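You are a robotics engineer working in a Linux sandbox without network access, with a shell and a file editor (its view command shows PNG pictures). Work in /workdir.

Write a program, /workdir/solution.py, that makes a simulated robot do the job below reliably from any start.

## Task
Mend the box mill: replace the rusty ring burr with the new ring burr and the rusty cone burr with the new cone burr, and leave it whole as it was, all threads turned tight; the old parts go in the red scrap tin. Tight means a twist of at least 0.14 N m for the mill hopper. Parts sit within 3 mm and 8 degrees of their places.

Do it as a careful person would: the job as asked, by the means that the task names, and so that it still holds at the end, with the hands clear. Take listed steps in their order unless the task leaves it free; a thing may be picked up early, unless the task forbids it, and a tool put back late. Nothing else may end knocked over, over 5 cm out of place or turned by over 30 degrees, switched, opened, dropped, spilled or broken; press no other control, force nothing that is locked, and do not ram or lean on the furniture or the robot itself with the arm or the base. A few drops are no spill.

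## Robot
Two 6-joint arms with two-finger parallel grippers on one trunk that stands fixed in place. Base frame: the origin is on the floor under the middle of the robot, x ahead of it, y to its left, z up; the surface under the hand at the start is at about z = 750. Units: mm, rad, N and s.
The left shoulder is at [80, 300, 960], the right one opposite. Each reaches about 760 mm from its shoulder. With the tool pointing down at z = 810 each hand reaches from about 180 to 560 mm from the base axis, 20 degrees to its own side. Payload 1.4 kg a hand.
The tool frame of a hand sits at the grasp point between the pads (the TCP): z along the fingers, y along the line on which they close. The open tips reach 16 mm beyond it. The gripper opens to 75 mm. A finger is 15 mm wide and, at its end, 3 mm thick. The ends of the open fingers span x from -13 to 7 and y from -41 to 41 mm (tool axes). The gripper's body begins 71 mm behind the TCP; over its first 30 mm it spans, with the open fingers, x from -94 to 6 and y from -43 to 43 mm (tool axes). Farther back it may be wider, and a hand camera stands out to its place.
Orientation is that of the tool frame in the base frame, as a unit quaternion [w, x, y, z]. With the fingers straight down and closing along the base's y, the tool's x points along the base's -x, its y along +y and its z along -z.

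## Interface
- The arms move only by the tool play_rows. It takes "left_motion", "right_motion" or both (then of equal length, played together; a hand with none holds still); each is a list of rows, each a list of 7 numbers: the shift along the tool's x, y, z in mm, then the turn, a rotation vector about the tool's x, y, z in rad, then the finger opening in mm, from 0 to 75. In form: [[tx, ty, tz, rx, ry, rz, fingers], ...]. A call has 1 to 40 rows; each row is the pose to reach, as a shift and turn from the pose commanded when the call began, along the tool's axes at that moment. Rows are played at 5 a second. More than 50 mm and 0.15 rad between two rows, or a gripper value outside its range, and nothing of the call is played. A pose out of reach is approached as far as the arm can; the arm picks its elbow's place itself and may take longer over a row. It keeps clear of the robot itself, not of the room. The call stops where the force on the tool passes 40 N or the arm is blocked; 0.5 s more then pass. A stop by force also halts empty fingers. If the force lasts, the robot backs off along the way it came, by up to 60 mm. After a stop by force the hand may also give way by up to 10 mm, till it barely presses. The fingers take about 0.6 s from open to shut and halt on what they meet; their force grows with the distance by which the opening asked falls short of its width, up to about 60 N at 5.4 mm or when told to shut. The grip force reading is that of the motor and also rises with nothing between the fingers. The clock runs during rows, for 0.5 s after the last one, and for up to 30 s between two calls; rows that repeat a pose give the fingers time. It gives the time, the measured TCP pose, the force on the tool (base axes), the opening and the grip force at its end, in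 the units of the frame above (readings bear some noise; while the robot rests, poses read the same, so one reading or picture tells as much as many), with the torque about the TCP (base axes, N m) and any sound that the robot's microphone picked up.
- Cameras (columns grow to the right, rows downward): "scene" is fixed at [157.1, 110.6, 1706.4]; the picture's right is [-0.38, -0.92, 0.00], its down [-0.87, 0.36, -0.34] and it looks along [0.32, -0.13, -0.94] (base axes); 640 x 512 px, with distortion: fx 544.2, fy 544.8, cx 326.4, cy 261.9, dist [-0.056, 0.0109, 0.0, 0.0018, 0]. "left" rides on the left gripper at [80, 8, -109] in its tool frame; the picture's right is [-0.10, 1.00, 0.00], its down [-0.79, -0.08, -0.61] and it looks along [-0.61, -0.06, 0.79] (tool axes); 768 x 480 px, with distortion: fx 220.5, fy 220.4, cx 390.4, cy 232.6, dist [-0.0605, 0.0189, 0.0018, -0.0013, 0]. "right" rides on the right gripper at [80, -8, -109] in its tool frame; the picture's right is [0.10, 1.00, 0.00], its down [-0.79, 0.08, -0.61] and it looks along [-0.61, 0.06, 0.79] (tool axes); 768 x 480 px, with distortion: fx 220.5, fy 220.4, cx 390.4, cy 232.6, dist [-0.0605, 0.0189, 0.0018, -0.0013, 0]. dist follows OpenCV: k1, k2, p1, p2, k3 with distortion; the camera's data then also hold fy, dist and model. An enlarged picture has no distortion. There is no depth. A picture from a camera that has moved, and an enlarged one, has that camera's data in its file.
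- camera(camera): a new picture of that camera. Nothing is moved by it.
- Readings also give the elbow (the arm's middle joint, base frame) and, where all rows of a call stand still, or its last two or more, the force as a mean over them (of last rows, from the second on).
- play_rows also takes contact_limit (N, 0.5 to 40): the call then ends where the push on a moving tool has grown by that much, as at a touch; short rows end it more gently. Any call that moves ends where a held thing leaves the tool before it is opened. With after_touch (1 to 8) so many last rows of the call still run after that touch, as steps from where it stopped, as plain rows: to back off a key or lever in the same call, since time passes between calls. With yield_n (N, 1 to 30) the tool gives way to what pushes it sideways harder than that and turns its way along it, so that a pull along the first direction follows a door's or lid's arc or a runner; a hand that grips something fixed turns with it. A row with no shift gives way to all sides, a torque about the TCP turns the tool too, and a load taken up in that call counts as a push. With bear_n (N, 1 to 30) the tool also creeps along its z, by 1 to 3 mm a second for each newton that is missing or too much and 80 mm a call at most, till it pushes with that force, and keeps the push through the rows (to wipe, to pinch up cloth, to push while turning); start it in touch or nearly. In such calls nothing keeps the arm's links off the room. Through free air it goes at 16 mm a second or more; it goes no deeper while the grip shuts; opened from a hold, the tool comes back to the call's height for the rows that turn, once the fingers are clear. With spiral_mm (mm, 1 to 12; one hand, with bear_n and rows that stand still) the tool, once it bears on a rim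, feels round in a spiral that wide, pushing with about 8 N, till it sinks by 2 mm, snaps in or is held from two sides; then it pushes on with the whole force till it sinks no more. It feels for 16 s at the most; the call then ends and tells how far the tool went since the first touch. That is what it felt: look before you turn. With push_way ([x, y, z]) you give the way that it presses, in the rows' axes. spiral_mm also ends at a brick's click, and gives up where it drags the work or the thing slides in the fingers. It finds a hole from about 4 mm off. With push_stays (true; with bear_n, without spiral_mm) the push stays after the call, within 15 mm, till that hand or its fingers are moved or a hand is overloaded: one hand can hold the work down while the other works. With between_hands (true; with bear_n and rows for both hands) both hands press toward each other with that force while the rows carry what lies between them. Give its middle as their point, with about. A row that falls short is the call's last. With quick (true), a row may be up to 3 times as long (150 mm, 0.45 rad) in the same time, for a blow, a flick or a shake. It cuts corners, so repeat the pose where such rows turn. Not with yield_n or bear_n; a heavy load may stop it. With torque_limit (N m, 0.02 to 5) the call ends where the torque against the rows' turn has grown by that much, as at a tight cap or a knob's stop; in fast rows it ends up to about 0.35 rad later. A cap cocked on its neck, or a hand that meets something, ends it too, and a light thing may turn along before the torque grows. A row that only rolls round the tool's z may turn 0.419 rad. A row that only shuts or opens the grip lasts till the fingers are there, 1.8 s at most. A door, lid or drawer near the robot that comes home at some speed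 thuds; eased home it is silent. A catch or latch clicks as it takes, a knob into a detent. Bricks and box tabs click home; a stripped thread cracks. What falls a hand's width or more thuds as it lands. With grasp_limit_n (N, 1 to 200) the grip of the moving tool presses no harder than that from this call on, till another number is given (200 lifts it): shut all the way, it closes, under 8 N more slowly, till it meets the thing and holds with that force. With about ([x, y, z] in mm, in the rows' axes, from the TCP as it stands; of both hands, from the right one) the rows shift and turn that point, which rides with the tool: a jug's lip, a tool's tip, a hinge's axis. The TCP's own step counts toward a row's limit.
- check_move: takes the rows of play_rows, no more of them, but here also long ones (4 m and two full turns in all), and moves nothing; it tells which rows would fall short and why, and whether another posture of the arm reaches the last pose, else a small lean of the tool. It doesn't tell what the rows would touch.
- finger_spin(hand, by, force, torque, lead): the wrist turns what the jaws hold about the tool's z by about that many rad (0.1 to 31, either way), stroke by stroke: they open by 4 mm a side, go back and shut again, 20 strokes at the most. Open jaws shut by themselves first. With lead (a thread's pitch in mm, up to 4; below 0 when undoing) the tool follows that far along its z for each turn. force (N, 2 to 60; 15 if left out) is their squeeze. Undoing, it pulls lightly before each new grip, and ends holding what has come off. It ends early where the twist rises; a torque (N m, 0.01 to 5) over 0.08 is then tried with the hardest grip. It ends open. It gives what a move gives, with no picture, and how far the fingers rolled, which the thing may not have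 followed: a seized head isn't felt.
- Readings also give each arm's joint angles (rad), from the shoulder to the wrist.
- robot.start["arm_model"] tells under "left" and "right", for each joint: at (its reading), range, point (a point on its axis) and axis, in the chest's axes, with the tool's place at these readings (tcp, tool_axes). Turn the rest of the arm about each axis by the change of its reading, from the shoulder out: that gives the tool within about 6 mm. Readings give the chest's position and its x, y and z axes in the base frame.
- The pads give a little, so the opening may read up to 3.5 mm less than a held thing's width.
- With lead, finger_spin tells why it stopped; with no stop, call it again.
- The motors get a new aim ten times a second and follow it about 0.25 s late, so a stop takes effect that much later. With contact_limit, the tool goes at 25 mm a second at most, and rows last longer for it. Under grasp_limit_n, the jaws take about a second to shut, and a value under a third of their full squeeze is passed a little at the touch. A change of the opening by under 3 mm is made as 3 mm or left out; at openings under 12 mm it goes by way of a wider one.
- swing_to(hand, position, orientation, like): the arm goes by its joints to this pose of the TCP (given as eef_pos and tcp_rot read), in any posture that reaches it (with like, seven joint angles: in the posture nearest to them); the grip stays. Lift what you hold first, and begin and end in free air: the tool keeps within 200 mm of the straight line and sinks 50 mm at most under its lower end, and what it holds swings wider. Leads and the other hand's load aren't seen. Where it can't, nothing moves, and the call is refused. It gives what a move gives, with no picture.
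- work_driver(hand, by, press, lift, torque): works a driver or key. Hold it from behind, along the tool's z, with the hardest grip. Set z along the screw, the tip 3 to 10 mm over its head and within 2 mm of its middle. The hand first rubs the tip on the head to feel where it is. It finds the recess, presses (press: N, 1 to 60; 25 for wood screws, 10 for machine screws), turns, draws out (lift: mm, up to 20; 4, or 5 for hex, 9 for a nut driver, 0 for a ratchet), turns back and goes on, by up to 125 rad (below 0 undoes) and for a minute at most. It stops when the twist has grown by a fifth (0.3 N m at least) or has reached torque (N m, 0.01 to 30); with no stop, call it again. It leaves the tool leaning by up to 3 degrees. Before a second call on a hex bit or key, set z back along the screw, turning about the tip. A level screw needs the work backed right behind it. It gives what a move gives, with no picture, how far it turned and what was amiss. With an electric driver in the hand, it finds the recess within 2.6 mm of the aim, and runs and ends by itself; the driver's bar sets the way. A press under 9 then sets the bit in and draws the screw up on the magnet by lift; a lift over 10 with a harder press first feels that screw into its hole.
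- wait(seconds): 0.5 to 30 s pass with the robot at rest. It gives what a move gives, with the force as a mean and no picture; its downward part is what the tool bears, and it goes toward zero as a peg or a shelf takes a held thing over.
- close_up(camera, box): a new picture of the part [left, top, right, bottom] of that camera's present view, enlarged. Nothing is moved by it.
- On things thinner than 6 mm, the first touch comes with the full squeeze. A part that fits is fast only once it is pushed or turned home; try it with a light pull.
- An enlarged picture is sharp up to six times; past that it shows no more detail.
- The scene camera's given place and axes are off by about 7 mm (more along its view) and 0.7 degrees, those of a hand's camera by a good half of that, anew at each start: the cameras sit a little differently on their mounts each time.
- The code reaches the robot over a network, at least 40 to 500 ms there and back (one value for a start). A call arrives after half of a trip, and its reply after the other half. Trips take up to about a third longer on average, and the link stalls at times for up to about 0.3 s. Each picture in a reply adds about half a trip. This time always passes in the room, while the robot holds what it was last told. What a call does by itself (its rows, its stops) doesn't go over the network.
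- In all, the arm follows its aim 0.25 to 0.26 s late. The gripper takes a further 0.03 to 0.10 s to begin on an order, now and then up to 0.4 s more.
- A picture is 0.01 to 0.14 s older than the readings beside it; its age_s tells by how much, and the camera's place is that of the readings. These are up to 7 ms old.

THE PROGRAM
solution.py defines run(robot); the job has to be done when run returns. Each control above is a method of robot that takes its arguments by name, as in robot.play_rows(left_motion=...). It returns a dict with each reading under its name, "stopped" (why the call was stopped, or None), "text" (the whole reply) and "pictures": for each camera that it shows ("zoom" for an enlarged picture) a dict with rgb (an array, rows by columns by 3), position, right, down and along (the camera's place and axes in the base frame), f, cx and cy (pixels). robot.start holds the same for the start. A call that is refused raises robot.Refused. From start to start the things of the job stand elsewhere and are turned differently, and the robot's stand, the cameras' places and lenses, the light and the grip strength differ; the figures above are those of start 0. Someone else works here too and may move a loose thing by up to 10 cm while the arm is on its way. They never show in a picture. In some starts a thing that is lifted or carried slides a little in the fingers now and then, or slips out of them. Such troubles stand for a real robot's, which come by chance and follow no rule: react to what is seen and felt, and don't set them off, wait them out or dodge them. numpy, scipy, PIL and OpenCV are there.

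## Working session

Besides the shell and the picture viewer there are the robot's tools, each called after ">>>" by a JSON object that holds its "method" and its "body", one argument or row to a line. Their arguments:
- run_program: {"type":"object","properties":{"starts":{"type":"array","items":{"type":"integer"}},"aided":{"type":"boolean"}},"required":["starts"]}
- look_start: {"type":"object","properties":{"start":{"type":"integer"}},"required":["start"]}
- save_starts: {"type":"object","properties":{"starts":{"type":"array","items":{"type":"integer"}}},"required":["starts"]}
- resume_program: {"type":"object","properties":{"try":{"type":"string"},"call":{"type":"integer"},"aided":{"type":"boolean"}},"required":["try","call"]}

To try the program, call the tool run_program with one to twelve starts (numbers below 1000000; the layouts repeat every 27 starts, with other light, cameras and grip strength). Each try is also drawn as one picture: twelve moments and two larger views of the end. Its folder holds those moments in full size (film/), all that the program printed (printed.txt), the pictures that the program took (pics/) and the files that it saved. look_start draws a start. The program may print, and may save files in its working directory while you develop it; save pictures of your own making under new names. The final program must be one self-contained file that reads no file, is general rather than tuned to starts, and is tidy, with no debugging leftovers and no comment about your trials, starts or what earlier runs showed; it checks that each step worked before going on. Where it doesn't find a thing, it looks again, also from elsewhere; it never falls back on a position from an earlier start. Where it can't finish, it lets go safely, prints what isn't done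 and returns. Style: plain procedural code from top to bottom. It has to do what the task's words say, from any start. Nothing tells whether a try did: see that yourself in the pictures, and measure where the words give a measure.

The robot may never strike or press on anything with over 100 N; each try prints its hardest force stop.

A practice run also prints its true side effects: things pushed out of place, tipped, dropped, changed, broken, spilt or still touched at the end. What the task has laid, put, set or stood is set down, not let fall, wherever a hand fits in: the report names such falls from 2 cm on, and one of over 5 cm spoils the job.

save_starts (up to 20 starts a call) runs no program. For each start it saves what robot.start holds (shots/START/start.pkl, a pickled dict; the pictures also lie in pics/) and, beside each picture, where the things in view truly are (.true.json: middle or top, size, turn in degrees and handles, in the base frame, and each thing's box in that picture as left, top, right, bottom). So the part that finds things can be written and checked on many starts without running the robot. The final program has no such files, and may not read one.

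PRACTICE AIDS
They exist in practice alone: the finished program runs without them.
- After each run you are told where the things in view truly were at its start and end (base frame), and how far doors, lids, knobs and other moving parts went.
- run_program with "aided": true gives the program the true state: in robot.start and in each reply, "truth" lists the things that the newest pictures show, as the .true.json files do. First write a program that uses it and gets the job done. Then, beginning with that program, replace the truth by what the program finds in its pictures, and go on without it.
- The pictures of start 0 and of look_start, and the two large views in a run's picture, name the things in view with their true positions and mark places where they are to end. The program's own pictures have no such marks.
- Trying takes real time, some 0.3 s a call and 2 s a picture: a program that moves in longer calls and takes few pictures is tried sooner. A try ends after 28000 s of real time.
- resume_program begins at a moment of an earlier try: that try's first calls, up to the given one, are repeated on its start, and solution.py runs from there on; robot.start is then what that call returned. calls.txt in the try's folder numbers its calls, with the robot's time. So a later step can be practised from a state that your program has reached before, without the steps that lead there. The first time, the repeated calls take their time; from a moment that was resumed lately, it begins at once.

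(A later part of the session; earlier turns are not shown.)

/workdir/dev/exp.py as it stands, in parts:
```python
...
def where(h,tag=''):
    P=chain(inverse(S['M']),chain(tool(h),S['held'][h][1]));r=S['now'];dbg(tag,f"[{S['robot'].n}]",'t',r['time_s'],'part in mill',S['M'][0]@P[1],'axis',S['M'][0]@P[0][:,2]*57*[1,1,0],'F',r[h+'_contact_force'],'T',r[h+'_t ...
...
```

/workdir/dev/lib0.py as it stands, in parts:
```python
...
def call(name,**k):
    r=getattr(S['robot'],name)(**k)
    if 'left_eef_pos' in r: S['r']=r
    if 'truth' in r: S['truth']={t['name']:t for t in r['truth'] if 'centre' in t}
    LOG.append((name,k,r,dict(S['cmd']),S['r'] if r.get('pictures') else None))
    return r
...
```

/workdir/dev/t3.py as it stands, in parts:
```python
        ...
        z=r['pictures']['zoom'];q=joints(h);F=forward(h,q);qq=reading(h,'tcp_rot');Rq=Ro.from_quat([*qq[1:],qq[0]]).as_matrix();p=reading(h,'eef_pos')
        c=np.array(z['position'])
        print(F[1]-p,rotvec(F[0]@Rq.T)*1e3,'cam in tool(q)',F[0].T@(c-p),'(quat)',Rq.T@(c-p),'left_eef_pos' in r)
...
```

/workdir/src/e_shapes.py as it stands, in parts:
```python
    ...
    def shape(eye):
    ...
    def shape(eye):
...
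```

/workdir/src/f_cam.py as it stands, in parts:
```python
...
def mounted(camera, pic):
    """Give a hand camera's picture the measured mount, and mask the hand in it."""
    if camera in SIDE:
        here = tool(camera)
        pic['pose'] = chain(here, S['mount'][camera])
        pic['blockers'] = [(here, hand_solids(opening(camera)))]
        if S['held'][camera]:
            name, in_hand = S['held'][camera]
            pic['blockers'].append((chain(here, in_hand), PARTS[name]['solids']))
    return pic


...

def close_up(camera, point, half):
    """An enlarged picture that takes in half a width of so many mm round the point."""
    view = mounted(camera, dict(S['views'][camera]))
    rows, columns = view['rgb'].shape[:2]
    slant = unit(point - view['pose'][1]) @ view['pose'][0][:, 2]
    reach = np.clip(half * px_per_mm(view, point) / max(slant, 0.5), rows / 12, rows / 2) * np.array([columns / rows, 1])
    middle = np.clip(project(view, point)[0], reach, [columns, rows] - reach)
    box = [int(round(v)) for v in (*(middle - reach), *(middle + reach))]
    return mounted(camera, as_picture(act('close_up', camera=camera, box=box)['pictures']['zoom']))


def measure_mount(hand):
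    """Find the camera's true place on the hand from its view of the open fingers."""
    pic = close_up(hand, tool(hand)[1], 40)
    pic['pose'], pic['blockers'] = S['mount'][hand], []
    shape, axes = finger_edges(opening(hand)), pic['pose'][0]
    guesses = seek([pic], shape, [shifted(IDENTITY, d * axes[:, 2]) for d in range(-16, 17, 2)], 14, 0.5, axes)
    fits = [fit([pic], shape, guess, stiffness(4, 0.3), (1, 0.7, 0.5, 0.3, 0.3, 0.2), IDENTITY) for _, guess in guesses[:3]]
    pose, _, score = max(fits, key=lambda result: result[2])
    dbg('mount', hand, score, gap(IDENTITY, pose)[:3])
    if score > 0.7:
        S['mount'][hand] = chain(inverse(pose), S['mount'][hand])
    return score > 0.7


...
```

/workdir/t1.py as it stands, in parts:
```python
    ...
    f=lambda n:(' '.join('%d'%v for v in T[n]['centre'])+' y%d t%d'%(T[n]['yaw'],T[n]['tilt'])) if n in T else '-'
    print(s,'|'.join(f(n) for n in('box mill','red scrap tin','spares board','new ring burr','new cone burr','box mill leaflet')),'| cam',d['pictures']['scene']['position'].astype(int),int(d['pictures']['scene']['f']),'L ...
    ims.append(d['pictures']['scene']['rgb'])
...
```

```bash
cd /workdir; cp -r src dev/src_old; rm src/*.py
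cat > src/a_head.py <<'E'
"""Mend the box mill: take it apart, change both burrs and build it up again.

Things are found by drawing models of their edges onto the hand cameras' pictures.
Units are mm, rad and N.  A pose is a pair (rotation matrix, position).
"""
import cv2
import numpy as np
from scipy.spatial.transform import Rotation

X, Y, Z = np.eye(3)
DEG = np.pi / 180
IDENTITY = (np.eye(3), np.zeros(3))
TABLE = 750.0
SIDE = {'left': 1, 'right': -1}
S = {}  # the robot, its newest readings and all that has been measured


class Trouble(Exception):
    """A step did not work out."""


# ---------------------------------------------------------------- geometry

def unit(v):
    return v / (np.linalg.norm(v, axis=-1, keepdims=True) + 1e-12)


def norm(v):
    return float(np.linalg.norm(v))


def rot(v):
    return cv2.Rodrigues(np.asarray(v, float))[0]


def rotvec(R):
    return Rotation.from_matrix(R).as_rotvec()


def wrap(angle, period=2 * np.pi):
    return (angle + period / 2) % period - period / 2


def heading(v):
    return float(np.arctan2(v[1], v[0]))


def level(angle):
    return np.array([np.cos(angle), np.sin(angle), 0.0])


def between(a, b):
    """The shortest rotation that takes direction a to direction b."""
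    axis = np.cross(a, b)
    return rot(unit(axis) * np.arctan2(norm(axis), a @ b))


def lean(pose):
    return float(np.arccos(np.clip(pose[0][2, 2], -1, 1)))


def chain(a, b):
    return a[0] @ b[0], a[0] @ b[1] + a[1]


def inverse(a):
    return a[0].T, -a[0].T @ a[1]


def apply(a, points):
    return np.asarray(points, float) @ a[0].T + a[1]


def shifted(a, v):
    return a[0], a[1] + v


def turned(a, R, pivot):
    return R @ a[0], pivot + R @ (a[1] - pivot)


def gap(a, b):
    """Shift and rotation vector that lead from pose a to pose b."""
    return np.r_[b[1] - a[1], rotvec(b[0] @ a[0].T)]


def nudged(a, step):
    return rot(step[3:]) @ a[0], a[1] + step[:3]


def line(a, b, mm=25.0, rad=0.1):
    step = gap(a, b)
    n = int(max(1, np.ceil(norm(step[:3]) / mm), np.ceil(norm(step[3:]) / rad)))
    return [nudged(a, step * i / n) for i in range(1, n + 1)]


# ---------------------------------------------------------------- convex solids

def block(xs, ys, zs):
    return np.array([[xs[i], ys[j], z] for z in zs for i, j in ((0, 0), (1, 0), (1, 1), (0, 1))], float)


def drum(r0, z0, r1, z1, x=0.0):
    return np.array([1.02 * r * level(k * 30 * DEG) + [x, 0, z] for r, z in ((r0, z0), (r1, z1)) for k in range(12)])


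def faces(lumps):
    """Fourteen planes for each lump; a lump's corners go round its bottom, then round its top."""
    solids = []
    for corners in lumps:
        low, high = np.split(corners, 2)
        normals = unit(np.cross(np.roll(low, -1, axis=0) - low, high - low))
        normals *= np.sign(((low - corners.mean(0)) * normals).sum(1))[:, None]
        planes = np.vstack([np.c_[normals, -(normals * low).sum(1)], [*-Z, low[0, 2]], [*Z, -high[0, 2]]])
        solids.append(np.resize(planes, (14, 4)))
    return np.array(solids)


def placed(solids, pose, margin=0.0):
    normals = solids[..., :3] @ pose[0].T
    return np.dstack([normals, solids[..., 3] - normals @ pose[1] - margin])


def distances(solids, points):
    """How far each point is from each solid, at least; below zero it is inside."""
    return (solids[..., :3] @ points.T + solids[..., 3:]).max(1)


def hidden(points, eye, solids):
    """Which points the solids hide from the eye."""
    start = solids[..., :3] @ points.T + solids[..., 3:]
    rate = (solids[..., :3] @ eye + solids[..., 3])[..., None] - start + 1e-9
    t = -start / rate
    return (np.where(rate < 0, t, 0).max(1) < np.where(rate > 0, t, 1).min(1).clip(max=1)).any(0)


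E
cat > src/b_arm.py <<'E'
# ---------------------------------------------------------------- the arms

DOWN = np.diag([-1.0, 1.0, -1.0])
WRIST = np.array([44.0, 0.0, 166.3])
SHOULDER = {hand: np.array([60.0, 300 * side, 960]) for hand, side in SIDE.items()}
LIMITS = np.array([[-2.58, -1.53, 0.45, -1.535, 0.04, -2.058], [2.58, 2.05, 3.05, 1.535, 3.10, 2.058]])


def linkage(hand, q):
    """The places of shoulder, elbow, forearm's end and wrist, and the axes there."""
    R = rot(-SIDE[hand] * q[0] * Z)
    points = [SHOULDER[hand] + 20 * R[:, 0]]
    for angle, link in ((q[1], (0, 0, 264)), (q[2] - np.pi / 2, (245, 0, 60)), (q[3] - np.pi / 2, (0, 0, -74))):
        R = R @ rot(angle * Y)
        points.append(points[-1] + R @ link)
    return points, R


def forward(hand, q):
    points, R = linkage(hand, q)
    R = R @ rot(SIDE[hand] * (q[4] - np.pi / 2) * X) @ rot(SIDE[hand] * q[5] * Z) @ DOWN
    return R, points[-1] + R @ WRIST


def joints_for(hand, pose):
    """The joint readings at which the tool truly has this pose, or these poses; NaN out of reach."""
    x, y, z = np.moveaxis(pose[1] - pose[0] @ WRIST - SHOULDER[hand], -1, 0)
    M, swing = np.moveaxis(pose[0] @ DOWN, (-2, -1), (0, 1)), np.arctan2(y, x)
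    aside = [np.cos(swing) * M[1, k] - np.sin(swing) * M[0, k] for k in range(3)]
    pitch = np.arctan2(np.cos(swing) * M[0, 2] + np.sin(swing) * M[1, 2], M[2, 2])
    out, up, fore = np.hypot(x, y) - 20 + 74 * np.sin(pitch), z + 74 * np.cos(pitch), np.hypot(245, 60)
    c = (out ** 2 + up ** 2 - 264 ** 2 - fore ** 2) / (2 * 264 * fore)
    bend = np.arccos(np.where(abs(c) < 1, c, np.nan))
    shoulder = np.arctan2(out, up) - np.arctan2(fore * np.sin(bend), 264 + fore * c)
    elbow, side = bend + np.arctan2(60, 245), SIDE[hand]
    q = [-side * swing, shoulder, elbow, pitch - shoulder - elbow + np.pi,
         np.pi / 2 - side * np.arcsin(np.clip(aside[2], -1, 1)), side * np.arctan2(aside[0], aside[1])]
    return np.stack(q, axis=-1) - S['offsets'][hand]


def slack(q):
    """How far the tightest joint is from its end."""
    return np.nan_to_num(np.minimum(q - LIMITS[0], LIMITS[1] - q).min(-1), nan=-1)


def strain(hand, pose):
    """How awkwardly the arm stands in this pose, or these poses; infinite if it can't get there."""
    q = joints_for(hand, pose)
    tilt = np.arccos(np.clip(-pose[0][..., 2, 2], -1, 1))
    cost = (0.1 / np.maximum(slack(q), 0.06)) ** 2 + 0.15 * q[..., 5] ** 2 + (tilt - 0.15) ** 2
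    return np.where(slack(q) > 0.06, cost, np.inf)


def bearing(hand, point):
    return heading(point - SHOULDER[hand])


def span(hand, points):
    return np.linalg.norm((points - SHOULDER[hand])[..., :2], axis=-1)


def pointing(yaw, tilt):
    """Fingers down, the camera behind them as seen along yaw, then tilted forward by tilt."""
    return rot(yaw * Z) @ rot(-tilt * Y) @ DOWN


def reading(hand, name):
    return np.array(S['now'][hand + '_' + name], float)


def joints(hand):
    return np.delete(reading(hand, 'joint angles'), 2)


def opening(hand):
    return float(reading(hand, 'grip_width'))


def tool(hand):
    """Where the tool truly is, as far as its joints' offsets are known."""
    q = joints(hand)
    return shifted(forward(hand, q + S['offsets'][hand]), reading(hand, 'eef_pos') - forward(hand, q)[1])


def act(control, **arguments):
    try:
        reply = getattr(S['robot'], control)(**arguments)
    except S['robot'].Refused as refusal:
        raise Trouble('the robot refused a move (%s)' % refusal)
    if 'left_eef_pos' in reply:
        S['now'] = reply
    return reply


def play(hand, moves, **options):
    """Play these shifts and turns, and keep track of what the hand holds."""
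    reply = act('play_rows', **{hand + '_motion': [[*map(float, move), S['fingers'][hand]] for move in moves]}, **options)
    if hand in S['held']:
        name, grip = S['held'][hand]
        S['poses'][name] = chain(tool(hand), grip)
        if opening(hand) < model(name)['width'] - 4:
            del S['held'][hand]
            S['unsure'].add(name)
            raise Trouble('the %s slipped from the fingers' % name)
    if reply['stopped'] and not options:
        raise Trouble('the %s arm was stopped (%s)' % (hand, reply['stopped']))
    return reply


def follow(hand, poses, **options):
    """Lead the tool through these poses; gives the reply of the last call."""
    for first in range(0, len(poses), 22):
        path = [joints_for(hand, pose) for pose in [tool(hand)] + poses[first:first + 22]]
        if np.isnan(path).any():
            raise Trouble('a pose is out of reach')
        here = inverse(forward(hand, path[0]))
        reply = play(hand, [gap(IDENTITY, chain(here, forward(hand, q))) for q in path[1:]], **options)
        if reply['stopped']:
            break
    return reply


def glide(hand, pose, mm=25.0):
    follow(hand, line(tool(hand), pose, mm))


def settle(hand, pose, within=0.7):
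    """The joints stick a little: ask again for most of what is missing."""
    for _ in range(3):
        miss = gap(tool(hand), pose)
        if norm(miss[:3] * [1, 1, 0.4]) < within and norm(miss[3:]) < DEG:
            break
        glide(hand, nudged(tool(hand), 0.8 * miss))


def set_fingers(hand, width, **options):
    S['fingers'][hand] = float(width)
    play(hand, np.zeros((2, 6)), **options)


def press(hand, force, rows, **options):
    """Bear straight down with this force."""
    return play(hand, np.zeros((rows, 6)), bear_n=force, push_way=(-tool(hand)[0][2]).tolist(), **options)


E
cat > src/c_edges.py <<'E'
# ---------------------------------------------------------------- edge models

def segment(a, b, n):
    """Points along a straight edge, each with its tangent."""
    a, b = np.array(a, float), np.array(b, float)
    return np.c_[a + np.outer((np.arange(n) + 0.5) / n, b - a), np.tile(unit(b - a), (n, 1))]


def circle(r, z, n, x=0.0):
    a = 2 * np.pi * (np.arange(n) + 0.5) / n
    return np.c_[x + r * np.cos(a), r * np.sin(a), np.full(n, z), -np.sin(a), np.cos(a), np.zeros(n)]


def flanks(r0, z0, r1, z1, n, eye, x=0.0):
    """The two outlines of an upright cylinder or cone."""
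    foot = x * X
    ratio = (r0 + (r1 - r0) * (eye[2] - z0) / (z1 - z0)) / (norm((eye - foot)[:2]) + 1e-9)
    if abs(ratio) > 0.97:
        return np.zeros((0, 6))
    ways = [level(heading(eye - foot) + s * np.arccos(ratio)) for s in (1, -1)]
    return np.vstack([segment(foot + r0 * u + z0 * Z, foot + r1 * u + z1 * Z, n) for u in ways])


def fillet(r, z, radius, n, eye, x=0.0):
    """The outline of a cylinder's rounded top edge."""
    edge = circle(r - radius, z - radius, n, x)
    across = unit(np.cross(edge[:, 3:], eye - edge[:, :3]))
    across *= np.sign((across[:, :2] * (edge[:, :2] - [x, 0])).sum(1))[:, None]
    edge[:, :3] += radius * across
    return edge[across[:, 2] > 0]


def slab(length, width, low, high, radius, corner, eye):
    """The outline of a flat box with rounded edges."""
    edges = []
    for k in range(4):
        u, v = level(k * np.pi / 2), level((k + 1) * np.pi / 2)
        out, along = (width / 2, length / 2) if k % 2 else (length / 2, width / 2)
        near = eye @ u > out
        core = (out - radius) * u + (low + radius if near else high - radius) * Z
        edge = segment(core - (along - corner) * v, core + (along - corner) * v, 24)
        across = unit(np.cross(v, core - eye))
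        edge[:, :3] += radius * across * np.sign(across @ (u - Z if near else u + Z))
        edges.append(edge)
    return np.vstack(edges)


def facing(edge, eye):
    """That side of a circle round the z axis which faces the eye."""
    return edge[((eye[:2] - edge[:, :2]) * edge[:, :2]).sum(1) > 0]


def through(edge, eye, r, z):
    """The points that the eye sees through a round hole at height z."""
    crossing = edge[:, :3] + (eye - edge[:, :3]) * ((z - edge[:, 2]) / (eye[2] - edge[:, 2]))[:, None]
    return edge[np.hypot(crossing[:, 0], crossing[:, 1]) < r - 0.5]


def in_sight(edges, eye, solids):
    edges = np.vstack(edges)
    return edges[~hidden(edges[:, :3], eye, solids)]


# ---------------------------------------------------------------- the things' shapes

def ring_edges(eye):
    top, mouth, foot, throat = circle(20.75, 20, 60), circle(16.55, 20, 60), circle(20.75, 1.2, 30), circle(13.6, 0, 30)
    sides = flanks(20.75, 3, 20.75, 18, 5, eye)
    if eye[2] > 22:
        return np.vstack([top, mouth, facing(foot, eye), through(throat, eye, 16.55, 20), sides])
    if eye[2] < -2:
        return np.vstack([facing(top, eye), circle(19.6, 0, 60), circle(13.6, 0, 60), sides])
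    return np.vstack([facing(top, eye), facing(foot, eye), sides])


def cone_edges(eye):
    top, foot = circle(7.85, 34, 40), circle(11.6, 0, 20)
    sides = [flanks(7.85, 20, 7.85, 33, 6, eye), flanks(12, 1, 8.7, 16, 6, eye)]
    if eye[2] > 36:
        return np.vstack([top, circle(3.33, 34, 20), facing(foot, eye), *sides])
    if eye[2] < -2:
        return np.vstack([facing(top, eye), circle(11.6, 0, 40), circle(3.33, 0, 20), *sides])
    return np.vstack([facing(top, eye), facing(foot, eye), *sides])


def hopper_edges(eye):
    top, foot, sides = circle(29, 50, 60), circle(29, 0, 40), flanks(29, 3, 29, 47, 12, eye)
    if eye[2] > 52:
        return np.vstack([top, circle(25.76, 50, 60), circle(7.9, 50, 16), facing(foot, eye), sides])
    return np.vstack([facing(top, eye), foot if eye[2] < -2 else facing(foot, eye), sides])


CRANK_CORE = faces([drum(8.8, 1, 8.8, 17), block((0, 74), (-4.3, 4.3), (0.8, 3)), drum(9.3, 8, 9.3, 26, 67)])
MILL_CORE = faces([block((-49.3, 49.3), (-49.3, 49.3), (76.5, 78.2)), block((-46, 46), (-46, 46), (8, 74)),
                   drum(2.5, 86, 2.5, 149), drum(27.9, 85, 27.9, 134.7)])


def crank_edges(eye):
    edges = [fillet(9.9, 19.6, 2.4, 40, eye), flanks(9.9, 4, 9.9, 17, 10, eye), facing(circle(9.9, 0, 24), eye),
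             fillet(10.85, 29.9, 5.1, 30, eye, 67), flanks(10.85, 13, 10.85, 24, 8, eye, 67)]
    for y in (4.85, -4.85):
        z = 0.4 if eye[1] / y > 1 else 3.4
        edges.append(segment([13, y, z], [57, y, z], 24))
    return in_sight(edges, eye, CRANK_CORE)


def mill_edges(eye):
    """The box; with the hopper while that is screwed down, else with the seat and the spindle."""
    edges = [slab(102.1, 102.1, 75.05, 79.65, 1.5, 4, eye), slab(108, 108, 2.95, 13.05, 1.5, 7, eye)]
    if S['thread'] == 0:
        edges += [circle(29, 135, 60), circle(25.76, 135, 60), flanks(29, 88, 29, 132, 12, eye)]
        return in_sight(edges, eye, MILL_CORE)
    edges += [circle(25.3, 93.3, 60), circle(21.05, 93.3, 60), flanks(2.97, 105, 2.97, 149, 14, eye), circle(1.8, 151.4, 8)]
    return in_sight(edges, eye, MILL_CORE[:3])


def tin_edges(eye):
    return slab(150, 120, 0, 28, 2.5, 16, eye)


def board_edges(eye):
    return slab(140, 90, 0, 16, 2.5, 5, eye)


def finger_edges(width):
    pieces = (((3.5, 0, 15.9), (-6.4, 0, 15.9), 12), ((-8.7, 0, 14), (-37.4, 0, -28), 24),
              ((6.6, 2.25, 14), (6.45, 5.9, -6), 20), ((6.4, 7.1, -12), (6.8, 18.4, -40), 20))
    return np.vstack([segment([x0, s * (width / 2 + y0), z0], [x1, s * (width / 2 + y1), z1], n)
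                      for s in (1, -1) for (x0, y0, z0), (x1, y1, z1), n in pieces])


def hand_solids(width):
    """The gripper's body and the fingers in the tool frame, a little oversize."""
    lumps = [block((-95, 8), (-75, 75), (-160, -68))]
    for s in (1, -1):
        slices = [block((back, 7.8), (s * (width / 2 - 0.6), s * (width / 2 + out)), [z])
                  for z, back, out in ((-71, -68, 33), (-9, -26, 7.8), (17, -8.5, 3))]
        lumps += [np.vstack(slices[:2]), np.vstack(slices[1:])]
    return faces(lumps)


def thing(edges, lumps, middle, **figures):
    return dict(edges=edges, solids=faces(lumps), corners=np.vstack(lumps), middle=np.array(middle, float), **figures)


# size: half the width of a close-up; sure: the least share of its edges that a picture must bear out.
# Big things: top is the half length, half width and height of what they carry parts on; period their symmetry.
# Parts: home and mouth are the heights in the mill where the foot ends and where it has to find its way in;
# width and gape the jaws' opening with and round the part; holds the points of its axis that may be gripped
# (height, and depth beyond the TCP); tilts the ways in which it comes to rest.
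MODELS = {
    'mill': thing(mill_edges, [block((-55, 55), (-55, 55), (0, 80)), drum(25.3, 80, 25.3, 93.3), drum(3, 93, 3, 151.4)],
                  (0, 0, 70), size=85, sure=0.58, top=(51, 51, 80), period=90),
    'tin': thing(tin_edges, [block((-75, 75), (-60, 60), (0, 4))]
                 + [block((s * 69, s * 75), (-60, 60), (0, 28)) for s in (1, -1)]
                 + [block((-75, 75), (s * 54, s * 60), (0, 28)) for s in (1, -1)],
                 (0, 0, 14), size=90, sure=0.6, top=(69, 54, 4), period=180),
    'board': thing(board_edges, [block((-70, 70), (-45, 45), (0, 16))],
                   (0, 0, 8), size=85, sure=0.6, top=(70, 45, 16), period=180),
    'ring': thing(ring_edges, [drum(20.75, 0, 20.75, 20)], (0, 0, 10), size=26, sure=0.45,
                  home=85, mouth=93.3, width=40.2, gape=62, holds=((17.5, 10), (13, 10)), tilts=(0, 90, 180)),
    'cone': thing(cone_edges, [drum(11.6, 0, 8.5, 18), drum(7.85, 18, 7.85, 34)], (0, 0, 17), size=22, sure=0.38,
                  home=85, mouth=151.4, width=13.6, gape=36, holds=((30, 10), (27, 14.5)), tilts=(0, 96.3)),
    'hopper': thing(hopper_edges, [drum(29, 0, 29, 50)], (0, 0, 25), size=42, sure=0.5,
                    home=89, mouth=111, width=55.8, gape=75, holds=((29, 10),), tilts=(0, 90, 180)),
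    'crank': thing(crank_edges, [drum(9.9, 0, 9.9, 20), block((20, 75), (-5, 5), (0, 4)), drum(11, 4, 11, 30, 67)],
                   (30, 0, 10), size=50, sure=0.55,
                   home=141, mouth=151.4, width=18.3, gape=40, holds=((11.5, 10),), tilts=(0,))}
BIG = ('mill', 'tin', 'board')
THREAD, PITCH = 4 * np.pi, 2.0  # the hopper's thread: its length as an angle, and its rise in one turn


def model(name):
    return MODELS[name.split()[-1]]


E
cat > src/d_fit.py <<'E'
# ---------------------------------------------------------------- fitting models to pictures

def contrast(rgb):
    """Brightness and warmth, evened out for the light; colour counts most, since glints have none."""
    img = cv2.GaussianBlur(rgb.astype(np.float32), (0, 0), 0.8)
    light = cv2.GaussianBlur(img.mean(2), (0, 0), 6)[..., None]
    return np.dstack([0.6 * img.mean(2), 1.5 * (img[..., 0] - img[..., 2])]) * (110 / (light + 30))


def as_picture(data):
    """A picture with its camera's pose (columns right, down, along) and a copy for finding edges."""
    axes = np.array([data['right'], data['down'], data['along']], float).T
    pic = {key: data[key] for key in ('rgb', 'f', 'cx', 'cy')}
    pic.update(pose=(Rotation.from_matrix(axes).as_matrix(), np.array(data['position'], float)),
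               fy=data.get('fy', data['f']), dist=data.get('dist'), img=contrast(data['rgb']))
    return pic


def project(pic, points):
    c = apply(inverse(pic['pose']), np.atleast_2d(points))
    x, y = (c[:, :2] / c[:, 2:].clip(min=1)).T
    if pic['dist'] is not None:
        k1, k2, p1, p2, k3 = pic['dist']
        r2 = (x * x + y * y).clip(max=6)
        g = 1 + k1 * r2 + k2 * r2 ** 2 + k3 * r2 ** 3
        x, y = x * g + 2 * p1 * x * y + p2 * (r2 + 2 * x * x), y * g + p1 * (r2 + 2 * y * y) + 2 * p2 * x * y
    return np.c_[pic['cx'] + pic['f'] * x, pic['cy'] + pic['fy'] * y]


def px_per_mm(pic, point):
    return pic['f'] / max(30.0, (point - pic['pose'][1]) @ pic['pose'][0][:, 2])


def seen(pic, points):
    """Which points lie within the picture and aren't hidden."""
    uv = project(pic, points)
    ok = ((uv > 4) & (uv < np.array(pic['rgb'].shape[1::-1]) - 5)).all(1)
    return ok & ~hidden(points, pic['pose'][1], pic['blockers'])


def outline(pic, shape, pose):
    """The model's visible edge points, their pixels and the normals there."""
    edges = shape(apply(inverse(pose), pic['pose'][1]))
    edges = edges[seen(pic, apply(pose, edges[:, :3]))]
    points = apply(pose, edges[:, :3])
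    uv = project(pic, points)
    along = unit(project(pic, points + 0.1 * edges[:, 3:] @ pose[0].T) - uv)
    return points, uv, np.c_[-along[:, 1], along[:, 0]]


def sample(img, uv):
    uv = uv.astype(np.float32)
    return cv2.remap(img, uv[..., 0], uv[..., 1], cv2.INTER_LINEAR, borderMode=cv2.BORDER_REPLICATE)


def nearest_edges(pic, uv, normals, width, window):
    """For each point, the way along its normal to the likeliest edge, and how clear that edge is."""
    reach = int(max(2.5 * width, window)) + 3
    steps = np.arange(-reach, reach + 1.0)
    rays = uv[:, None] + normals[:, None] * steps[:, None]
    along = np.c_[-normals[:, 1], normals[:, 0]][:, None]
    profile = sum(sample(pic['img'], rays + k * along) for k in (-4, -2, 0, 2, 4)) / 5
    slope = np.linalg.norm(profile[:, 2:] - profile[:, :-2], axis=2) / 2
    left, mid, right = slope[:, :-2], slope[:, 1:-1], slope[:, 2:]
    peaks = ((mid > left) & (mid >= right)) * mid
    k = (peaks * np.exp(-0.5 * (steps[2:-2] / width) ** 2)).argmax(1)
    i = np.arange(len(k))
    a, b, c = left[i, k], mid[i, k], right[i, k]
    way = steps[2:-2][k] + (0.5 * (a - c) / np.minimum(a - 2 * b + c, -1e-6)).clip(-0.5, 0.5)
    return way, np.sqrt(peaks[i, k] / (mid.max(1) + 1e-3)) * b ** 2 / (b ** 2 + 9)


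def stiffness(shift, turn, axes=np.eye(3)):
    """Inverse covariance of a pose with these spreads: mm along the base's axes, degrees about the given ones."""
    out = np.zeros((6, 6))
    out[:3, :3] = np.eye(3) / np.square(shift)
    out[3:, 3:] = axes / np.square(np.array(turn) * DEG) @ axes.T
    return out


def fit(pics, shape, guess, spreads, widths):
    """Draw the model onto the pictures' edges, looking ever less widely for them.
    Gives the share of the model's visible edges that the pictures bear out, and the pose."""
    pose, prior = guess, stiffness(*spreads, guess[0])
    for width in widths:
        found = []
        for pic in pics:
            points, uv, normals = outline(pic, shape, pose)
            if len(points) < 5:
                continue
            scale = px_per_mm(pic, points.mean(0))
            spread = max(1.3, width * scale)
            push = np.array([((project(pic, points + 0.01 * e) - uv) * normals).sum(1) for e in (X, Y, Z)]).T * 100
            way, weight = nearest_edges(pic, uv, normals, spread, 2.5 * scale)
            found.append((np.c_[push, np.cross(points - pose[1], push)] / spread, way / spread, weight))
        if not found:
            return 0.0, guess
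        rows, ways, weights = map(np.concatenate, zip(*found))
        step, pull = np.zeros(6), prior @ gap(pose, guess)
        for _ in range(5):
            miss = 2.5 * (ways - rows @ step)
            trusted = rows.T * weights / (1 + miss ** 2)
            step = np.linalg.solve(trusted @ rows + prior, trusted @ ways + pull)
        pose = nudged(pose, step)
    return float((weights / (1 + (miss / 2) ** 4)).sum() / max(len(miss), 30)), pose


def edge_maps(img, scale, border):
    """For twelve directions, how much each pixel of the shrunken picture looks like such an edge."""
    small = cv2.resize(img, None, fx=scale, fy=scale, interpolation=cv2.INTER_AREA)
    gx, gy = cv2.Sobel(small, -1, 1, 0) / 8, cv2.Sobel(small, -1, 0, 1) / 8
    full = np.sqrt((gx ** 2 + gy ** 2).sum(2))
    maps = []
    for k in range(12):
        part = np.linalg.norm(gx * np.cos(k * 15 * DEG) + gy * np.sin(k * 15 * DEG), axis=2)
        score = (part / (full + 1e-3)) ** 6 * full / (full + 6)
        maps.append(np.pad(cv2.GaussianBlur(score.astype(np.float32), (0, 0), 0.7), border))
    return maps


def seek(pics, shape, poses, reach, grain, plane=np.eye(3)):
    """Slide each pose by up to reach along the plane's first two axes; gives (score, pose), the best first."""
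    middle = np.mean([pose[1] for pose in poses], axis=0)
    steps = np.linspace(-reach, reach, 2 * int(reach / grain) + 3)
    shifts = np.dstack(np.meshgrid(steps, steps)).reshape(-1, 2) @ plane[:, :2].T
    votes, counts = np.zeros((len(poses), len(shifts))), np.zeros(len(poses))
    for pic in pics:
        scale = min(1.0, 1 / (grain * px_per_mm(pic, middle)))
        r = int(1.5 * reach * px_per_mm(pic, middle) * scale) + 2
        maps = edge_maps(pic['img'], scale, r + 1)
        for i, pose in enumerate(poses):
            points, uv, normals = outline(pic, shape, pose)
            if len(points) < 5:
                continue
            total = np.zeros((2 * r + 1, 2 * r + 1), np.float32)
            kinds = np.rint(np.arctan2(normals[:, 1], normals[:, 0]) / (15 * DEG)).astype(int) % 12
            for (u, v), k in zip(np.rint((uv + 0.5) * scale + 0.5).astype(int), kinds):
                total += maps[k][v:v + 2 * r + 1, u:u + 2 * r + 1]
            moved = (project(pic, points.mean(0) + shifts) - project(pic, points.mean(0))) * scale
            votes[i] += sample(total, moved[None] + r)[0] * (abs(moved).max(1) <= r)
            counts[i] += len(points)
    scores = votes.max(1) / counts.clip(min=max(30, 0.5 * counts.max()))
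    return [(scores[i], shifted(poses[i], shifts[votes[i].argmax()])) for i in np.argsort(-scores)]


def best(results):
    return max(results, key=lambda result: result[0])


def match(pic, shape, guesses, reach, grain, spreads, plane=np.eye(3)):
    """The best fit among the guesses, each slid by up to reach: score and pose."""
    widths = grain * np.array([2, 2, 1.4, 1, 0.7, 0.4, 0.3, 0.3])
    return best(fit([pic], shape, pose, spreads, widths) for _, pose in seek([pic], shape, guesses, reach, grain, plane)[:3])


E
cat runs/009_start0/out.txt | cut -c1-170 | grep -A1 "^turn\|^pull" | grep -v "^--" | head -60
```

```text
turn [4] t 164.4 p [472.3 222.5 874.8] yaw -10.9 F [-6.2, 0.8, -0.5] T [0.04, 0.0, -0.03] w 56.1 35.3
     truth mill hopper [465.0, 223.0, 864.0] -58.0 0
pull [5] t 165.3 p [472.3 222.4 874.9] yaw -11.0 F [-0.7, 0.0, -0.2] T [-0.01, 0.03, 0.02] w 56.1 36.3
     truth mill hopper [465.0, 223.0, 864.0] -58.0 0
turn [7] t 168.9 p [472.6 222.6 874.6] yaw 49.2 F [-8.5, 0.9, -0.6] T [-0.07, 0.0, -0.07] w 56.1 36.1
     truth mill hopper [465.0, 223.0, 864.0] 2.0 0
pull [8] t 170.6 p [471.8 222.1 875.6] yaw 49.2 F [8.3, -2.0, -0.7] T [-0.04, 0.04, 0.03] w 56.1 35.8
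     truth mill hopper [465.0, 223.0, 864.0] 3.0 1
turn [17] t 185.5 p [473.5 222.9 875.8] yaw -10.8 F [1.5, -1.5, 0.0] T [0.02, 0.05, -0.07] w 55.9 35.3
     truth mill hopper [465.0, 223.0, 864.0] 63.0 0
pull [18] t 186.6 p [473.5 222.2 876.1] yaw -10.8 F [3.1, 0.3, 1.0] T [-0.02, 0.0, -0.04] w 55.9 35.3
     truth mill hopper [465.0, 223.0, 864.0] 63.0 0
turn [20] t 190.2 p [472.9 224.  875.8] yaw 49.4 F [-2.8, 0.2, 0.0] T [0.01, -0.03, -0.06] w 55.9 34.9
     truth mill hopper [465.0, 224.0, 864.0] 123.0 0
pull [21] t 191.6 p [472.7 223.8 876. ] yaw 49.7 F [8.1, -0.7, -0.4] T [0.06, -0.03, 0.01] w 55.9 35.4
     truth mill hopper [465.0, 224.0, 864.0] 123.0 0
turn [29] t 205.6 p [472.  223.2 874.6] yaw -11.3 F [-7.5, 0.6, -0.7] T [0.02, 0.0, 0.03] w 55.7 35.6
     truth mill hopper [465.0, 223.0, 864.0] -176.0 1
pull [30] t 207.2 p [471.5 222.7 876.8] yaw -11.3 F [-0.4, -0.1, -0.8] T [0.0, 0.01, -0.02] w 55.7 35.2
     truth mill hopper [464.0, 223.0, 866.0] -176.0 1
turn [32] t 210.8 p [471.9 222.1 874.4] yaw 49.0 F [4.7, -0.6, -1.7] T [-0.02, -0.06, -0.08] w 55.7 35.9
     truth mill hopper [465.0, 224.0, 864.0] -116.0 0
pull [33] t 212.0 p [471.8 222.2 874.1] yaw 48.9 F [0.0, -0.3, 0.2] T [0.03, -0.05, 0.01] w 55.7 35.7
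     truth mill hopper [465.0, 224.0, 864.0] -116.0 0
turn [42] t 226.9 p [473.1 223.2 875.5] yaw -11.0 F [2.0, -0.7, -0.6] T [0.0, 0.02, -0.01] w 55.7 35.0
     truth mill hopper [465.0, 223.0, 864.0] -56.0 0
pull [43] t 228.2 p [473.1 222.1 875.4] yaw -11.2 F [0.2, 0.0, -0.2] T [-0.03, -0.02, 0.04] w 55.7 35.4
     truth mill hopper [465.0, 223.0, 864.0] -56.0 0
turn [45] t 231.8 p [472.6 222.8 875.1] yaw 49.5 F [-3.8, 0.4, -0.8] T [-0.07, -0.01, -0.08] w 55.7 35.3
     truth mill hopper [465.0, 223.0, 864.0] 5.0 0
pull [46] t 232.9 p [472.4 223.  875.1] yaw 49.5 F [0.1, -0.1, 0.5] T [-0.01, -0.05, 0.01] w 55.7 35.5
     truth mill hopper [465.0, 223.0, 864.0] 5.0 0
turn [55] t 247.5 p [472.8 222.1 873.7] yaw -11.0 F [3.1, -1.1, 1.2] T [-0.06, 0.05, -0.03] w 55.7 36.0
     truth mill hopper [465.0, 223.0, 864.0] 64.0 0
pull [56] t 248.8 p [473.2 221.9 873.7] yaw -10.8 F [3.2, -1.4, 0.3] T [-0.02, 0.01, -0.03] w 55.7 36.4
     truth mill hopper [465.0, 223.0, 864.0] 65.0 0
turn [58] t 252.5 p [472.8 222.2 873.8] yaw 49.0 F [1.9, -0.1, 0.5] T [-0.05, -0.04, -0.01] w 55.7 35.7
     truth mill hopper [465.0, 223.0, 864.0] 124.0 0
pull [59] t 253.4 p [472.7 222.4 873.7] yaw 48.8 F [-0.5, -0.8, 0.3] T [-0.01, -0.03, 0.01] w 55.7 36.5
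     truth mill hopper [465.0, 223.0, 864.0] 124.0 0
turn [68] t 268.2 p [472.1 222.1 873.8] yaw -11.3 F [-5.5, 1.4, 0.7] T [-0.01, 0.03, -0.07] w 55.7 36.0
     truth mill hopper [465.0, 223.0, 864.0] -176.0 0
pull [69] t 269.9 p [472.4 222.6 875.4] yaw -11.1 F [1.0, -0.2, -1.5] T [0.02, -0.03, -0.02] w 55.7 36.1
     truth mill hopper [465.0, 223.0, 866.0] -176.0 0
turn [71] t 273.6 p [472.2 221.7 874.4] yaw 48.7 F [3.3, -0.5, 0.3] T [-0.07, -0.04, -0.04] w 55.7 36.5
     truth mill hopper [465.0, 223.0, 864.0] -116.0 0
pull [72] t 275.1 p [472.6 221.8 874.4] yaw 48.8 F [5.2, -0.8, 1.7] T [-0.05, -0.06, -0.01] w 55.7 35.9
     truth mill hopper [465.0, 223.0, 864.0] -116.0 0
```

```bash
cd /workdir
cat > src/e_state.py <<'E'
# ---------------------------------------------------------------- where things are

def middle(name, pose=None):
    return apply(pose or S['poses'][name], model(name)['middle'])


def holder(name):
    return next((hand for hand, (held, _) in S['held'].items() if held == name), None)


def outside(name, point):
    """How far the point is beyond the top of a big thing, seen from above."""
    return (abs(apply(inverse(S['poses'][name]), point)[:2]) - model(name)['top'][:2]).max()


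def riders(name):
    """The parts that lie on or in this thing."""
    if name not in BIG or name not in S['poses']:
        return []
    return [part for part, pose in S['poses'].items()
            if part not in BIG and not holder(part) and outside(name, pose[1]) < 0]


def in_mill(pose):
    return chain(inverse(S['poses']['mill']), pose)


def on_spindle(name):
    pose = in_mill(S['poses'][name])
    return norm(pose[1][:2]) < 15 and 82 < pose[1][2] < 155 and lean(pose) < 30 * DEG


def note(name, pose):
    """Take down where a thing has been seen; what lies on it or in it has gone along."""
    if name in BIG and name in S['poses']:
        old = S['poses'][name]
        turn = heading(pose[0][:, 0]) - heading(old[0][:, 0])
        pose = pose[0] @ rot((wrap(turn, model(name)['period'] * DEG) - turn) * Z), pose[1]
        for part in riders(name):
            S['poses'][part] = chain(pose, chain(inverse(old), S['poses'][part]))
    S['poses'][name] = pose
    S['unsure'].discard(name)


def solids_about(skip=(), margin=0.0):
    """The solids of all things at rest whose places are known."""
    return [placed(model(name)['solids'], pose, margin) for name, pose in S['poses'].items()
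            if name not in skip and not holder(name) and (name in BIG or name not in S['unsure'])]


def levelled(pose):
    return rot(heading(pose[0][:, 0]) * Z), pose[1] * [1, 1, 0] + TABLE * Z


def resting(name, R, point):
    """The part turned by R, with its middle over the point and its lowest corner at that height."""
    return R, point - R @ model(name)['middle'] * [1, 1, 0] - (model(name)['corners'] @ R[2]).min() * Z


def overturned(name, pose):
    return turned(pose, rot(np.pi * pose[0][:, 0]), middle(name, pose))


E
cat > src/f_room.py <<'E'
# ---------------------------------------------------------------- keeping clear

BODY = faces([block((-200, 178), (-478, 478), (815, 858))]
             + [drum(50, 850, 50, 1100) + [60, 300 * side, 0] for side in SIDE.values()])
TABLE_TOP = faces([block((-2000, 2000), (-2000, 2000), (0, TABLE))])
HOVER = 40  # the hand waits this far over its goal while it looks
ALOFT = 167  # with its foot at this height over the mill's, a part clears the spindle


def hand_balls(width):
    """The hand as balls (x, y, z, radius) in the tool frame; all but the fingertips have a margin."""
    balls = [(x, y, z, 17) for x in (-84, -57, -31, -4) for y in (-32, -11, 11, 32) for z in (-82, -94)]
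    balls += [(-44, 0, -125, 36), (-44, 0, -160, 36), (10, 0, -135, 12), (35, 0, -130, 12), (60, 0, -125, 12), (88, 0, -119, 27)]
    for z, back, thick in ((14.5, -7.5, 3), (12.5, -9.7, 3), (9, -12, 3.6), (4, -15.5, 4.6), (-2, -19.6, 6), (-10, -25, 8),
                           (-20, -32, 12), (-33, -43, 18), (-48, -62, 24), (-62, -88, 28)):
        front = 5.5 if z > 14 else 7
        for x in np.linspace(back + thick / 2, front - thick / 2, 5):
            balls += [(x, s * (width + thick) / 2, z, thick / 2) for s in (1, -1)]
    return np.array(balls, float)


def load_balls(name, grip):
    points = apply(grip, np.vstack([model(name)['corners'], np.zeros(3)]))
    return np.c_[points, np.zeros(len(points))]


def arm_balls(hand, pose, balls):
    """The balls of the hand in this pose, with those of forearm and wrist, in the base frame."""
    (_, elbow, fore, wrist), R = linkage(hand, joints_for(hand, pose))
    arm = np.vstack([np.linspace(elbow, fore, 6), wrist, wrist + 55 * R[:, 0]])
    return np.vstack([np.c_[apply(pose, balls[:, :3]), balls[:, 3]], np.c_[arm, np.full(len(arm), 44)]])


def fence(points, margin, slope=0.0):
    """A solid round these points, wider by the margin, and by the slope with height."""
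    ways = np.array([level(k * np.pi / 7) for k in range(14)])
    return np.c_[ways - slope * Z, slope * TABLE - margin - (ways @ np.transpose(points)).max(1)][None]


def obstacles(hand, skip=()):
    """The solids that this arm must keep out of; the first is the known room, which it must keep in."""
    other, = set(SIDE) - {hand}
    known = [S['poses'][name][1] for name in BIG if name in S['poses']]
    known += [shoulder + 160 * level(swing) for shoulder in SHOULDER.values() for swing in (-0.7, 0, 0.7, np.pi)]
    idle = arm_balls(other, tool(other), hand_balls(75))
    extent = np.c_[(idle[:, :3] - idle[:, 3:]).min(0), (idle[:, :3] + idle[:, 3:]).max(0)]
    return np.vstack([fence(known, 140, 0.3), TABLE_TOP, BODY, faces([block(*extent)]), *solids_about(skip)])


def clearances(hand, pose, balls, solids):
    balls = arm_balls(hand, pose, balls)
    away = distances(solids, balls[:, :3])
    away[0] *= -1
    return (away - balls[:, 3]).min(1)


def crowding(hand, pose, balls, solids):
    """How near the arm comes to things in this pose: zero in the open, infinite at a touch."""
    room = clearances(hand, pose, balls, solids)
    return (4 / room - 0.08).clip(min=0).sum() if room.min() > 1 else np.inf


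def raised(hand, pose, height):
    """The pose lifted toward this height, and drawn in or out as far as the arm needs for that."""
    outward = level(bearing(hand, pose[1]))
    steps = np.array([up * Z + out * outward for up in np.linspace(0, max(height - pose[1][2], 0), 8)
                      for out in range(-250, 110, 10)])
    cost = abs(steps @ outward) - 3 * steps[:, 2] + 10 * strain(hand, shifted(pose, steps)).clip(max=100)
    return shifted(pose, steps[cost.argmin()])


def route(hand, start, goal, height):
    """Up, across by the joints and down; a corner is given twice, or the arm would cut it."""
    first, last = raised(hand, start, height), raised(hand, goal, height)
    a, b = (joints_for(hand, pose) + S['offsets'][hand] for pose in (first, last))
    fine = [forward(hand, q) for q in np.linspace(a, b, 21)]
    steps = np.array([gap(*pair) for pair in zip(fine, fine[1:])]) / np.repeat([40, 0.13], 3)
    n = int(20 * np.linalg.norm(steps.reshape(-1, 3), axis=1).max()) + 1
    return line(start, first, 30) + [forward(hand, q) for q in np.linspace(a, b, n + 1)] + line(last, goal, 30)


def lookout(hand, swing=0.0, tilt=0.35):
    return pointing(swing, tilt), SHOULDER[hand] + 40 * Z + 290 * level(swing)


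def travel(hand, goal):
    """Take the tool to the goal by the lowest way that keeps clear; the other arm first gets out of the way."""
    if S['busy'] != hand:
        travel(S['busy'], lookout(S['busy']))
        S['busy'] = hand
    start, solids = tool(hand), obstacles(hand)
    if norm(gap(start, goal) / np.repeat([5, 0.03], 3)) < 1:
        return
    if np.isnan([joints_for(hand, start), joints_for(hand, goal)]).any():
        raise Trouble('a pose is out of reach')
    balls = np.vstack([hand_balls(opening(hand)), hand_balls(max(S['fingers'][hand], opening(hand)))]
                      + [load_balls(*S['held'][hand]) for _ in S['held'].keys() & {hand}])
    ends = np.minimum(*(clearances(hand, pose, balls, solids) for pose in (start, goal)))
    for margin in (30, 12):
        for rise in range(0, 260, 25):
            poses = route(hand, start, goal, max(start[1][2], goal[1][2]) + rise)
            fine = (pose for a, b in zip([start] + poses, poses) for pose in line(a, b, 15, 0.07))
            if all(slack(joints_for(hand, pose)) > 0
                   and (clearances(hand, pose, balls, solids) > np.minimum(ends - 2, margin)).all() for pose in fine):
                dbg('travel', hand, goal[1], 'rise', rise, 'margin', margin, 'rows', len(poses))
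                follow(hand, poses)
                return
    raise Trouble('the %s arm finds no clear way' % hand)


def look_at(hand, point, away, yaw=0.0, tilt=0.2):
    """Go where the camera has a free view of the point: the fingers aim at it, as near to this attitude as may be."""
    ahead, solids = bearing(hand, point), obstacles(hand)
    balls = np.vstack([hand_balls(75)] + [load_balls(*S['held'][hand]) for _ in S['held'].keys() & {hand}])
    screens = [placed(BODY, IDENTITY, -12)] + [s for s in solids_about() if distances(s, point[None]).min() > 20]
    views = []
    for tip in np.arange(-50, 55, 5) * DEG:
        for turn in (0, -0.4, 0.4, -0.8, 0.8, -1.3, 1.3):
            R = rot(-tip * level(ahead + np.pi / 2)) @ pointing(ahead + yaw + turn, tilt)
            for more in (0, 30, 60, 100):
                pose = R, point - (away + more) * R[:, 2]
                views.append((6 * tip ** 2 + 2 * turn ** 2 + more / 60 + strain(hand, pose), pose))
    for cost, pose in sorted(views, key=lambda view: view[0]):
        if cost < np.inf and clearances(hand, pose, balls, solids).min() > 20:
            if not hidden(point[None], chain(pose, S['mount'][hand])[1], np.vstack(screens))[0]:
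                if hand not in S['held']:
                    S['fingers'][hand] = 75.0
                travel(hand, pose)
                return
    raise Trouble('the %s hand has no view of a place' % hand)


E
cat > src/g_see.py <<'E'
# ---------------------------------------------------------------- looking

def mounted(hand, pic, skip):
    """Give the picture its camera's true pose, and note all that blocks its view but the things to skip."""
    here = tool(hand)
    blockers = [placed(hand_solids(opening(hand)), here), placed(BODY, IDENTITY, -15), *solids_about(skip, -2)]
    if hand in S['held'] and S['held'][hand][0] not in skip:
        name, grip = S['held'][hand]
        blockers.append(placed(model(name)['solids'], chain(here, grip), 1))
    return dict(pic, pose=chain(here, S['mount'][hand]), blockers=np.vstack(blockers))


def close_up(hand, point, half, skip=()):
    """An enlarged picture that takes in half a width of so many mm round the point."""
    view = mounted(hand, S['views'][hand], skip)
    rows, columns = view['rgb'].shape[:2]
    slant = unit(point - view['pose'][1]) @ view['pose'][0][:, 2]
    reach = np.clip(half * px_per_mm(view, point) / max(slant, 0.5), rows / 12, rows / 2) * np.array([columns / rows, 1])
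    centre = np.clip(project(view, point)[0], reach, [columns, rows] - reach)
    box = [int(round(v)) for v in (*(centre - reach), *(centre + reach))]
    return mounted(hand, as_picture(act('close_up', camera=hand, box=box)['pictures']['zoom']), skip)


def measure_mount(hand):
    """Find the camera's true place on the hand from its view of the open fingers."""
    pic = close_up(hand, tool(hand)[1], 40)
    pic.update(pose=S['mount'][hand], blockers=np.zeros((0, 14, 4)))
    edges, axes = finger_edges(opening(hand)), pic['pose'][0]
    guesses = [shifted(IDENTITY, depth * axes[:, 2]) for depth in range(-16, 17, 2)]
    score, pose = match(pic, lambda eye: edges, guesses, 14, 0.5, (4, 0.3), axes)
    dbg('mount', hand, score, pose[1])
    if score > S['mount score'][hand]:
        S['mount'][hand], S['mount score'][hand] = chain(inverse(pose), S['mount'][hand]), score


def measure_roughly(hand, name, pose):
    """A big thing's score and pose, where the arm's own pose may be some degrees off."""
    pic = close_up(hand, middle(name, pose), model(name)['size'] + 35, [name] + riders(name))
    guesses = [turned(shifted(pose, rise * Z), rot(yaw * DEG * Z), pose[1])
               for yaw in (-10, -5, 0, 5, 10) for rise in (-14, 0, 14)]
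    score, found = match(pic, model(name)['edges'], guesses, 38, 1.5, (30, 5))
    dbg_fit('rough', name, pic, score, pose, found)
    return score, found


def measure(hand, name, reach, flip=False):
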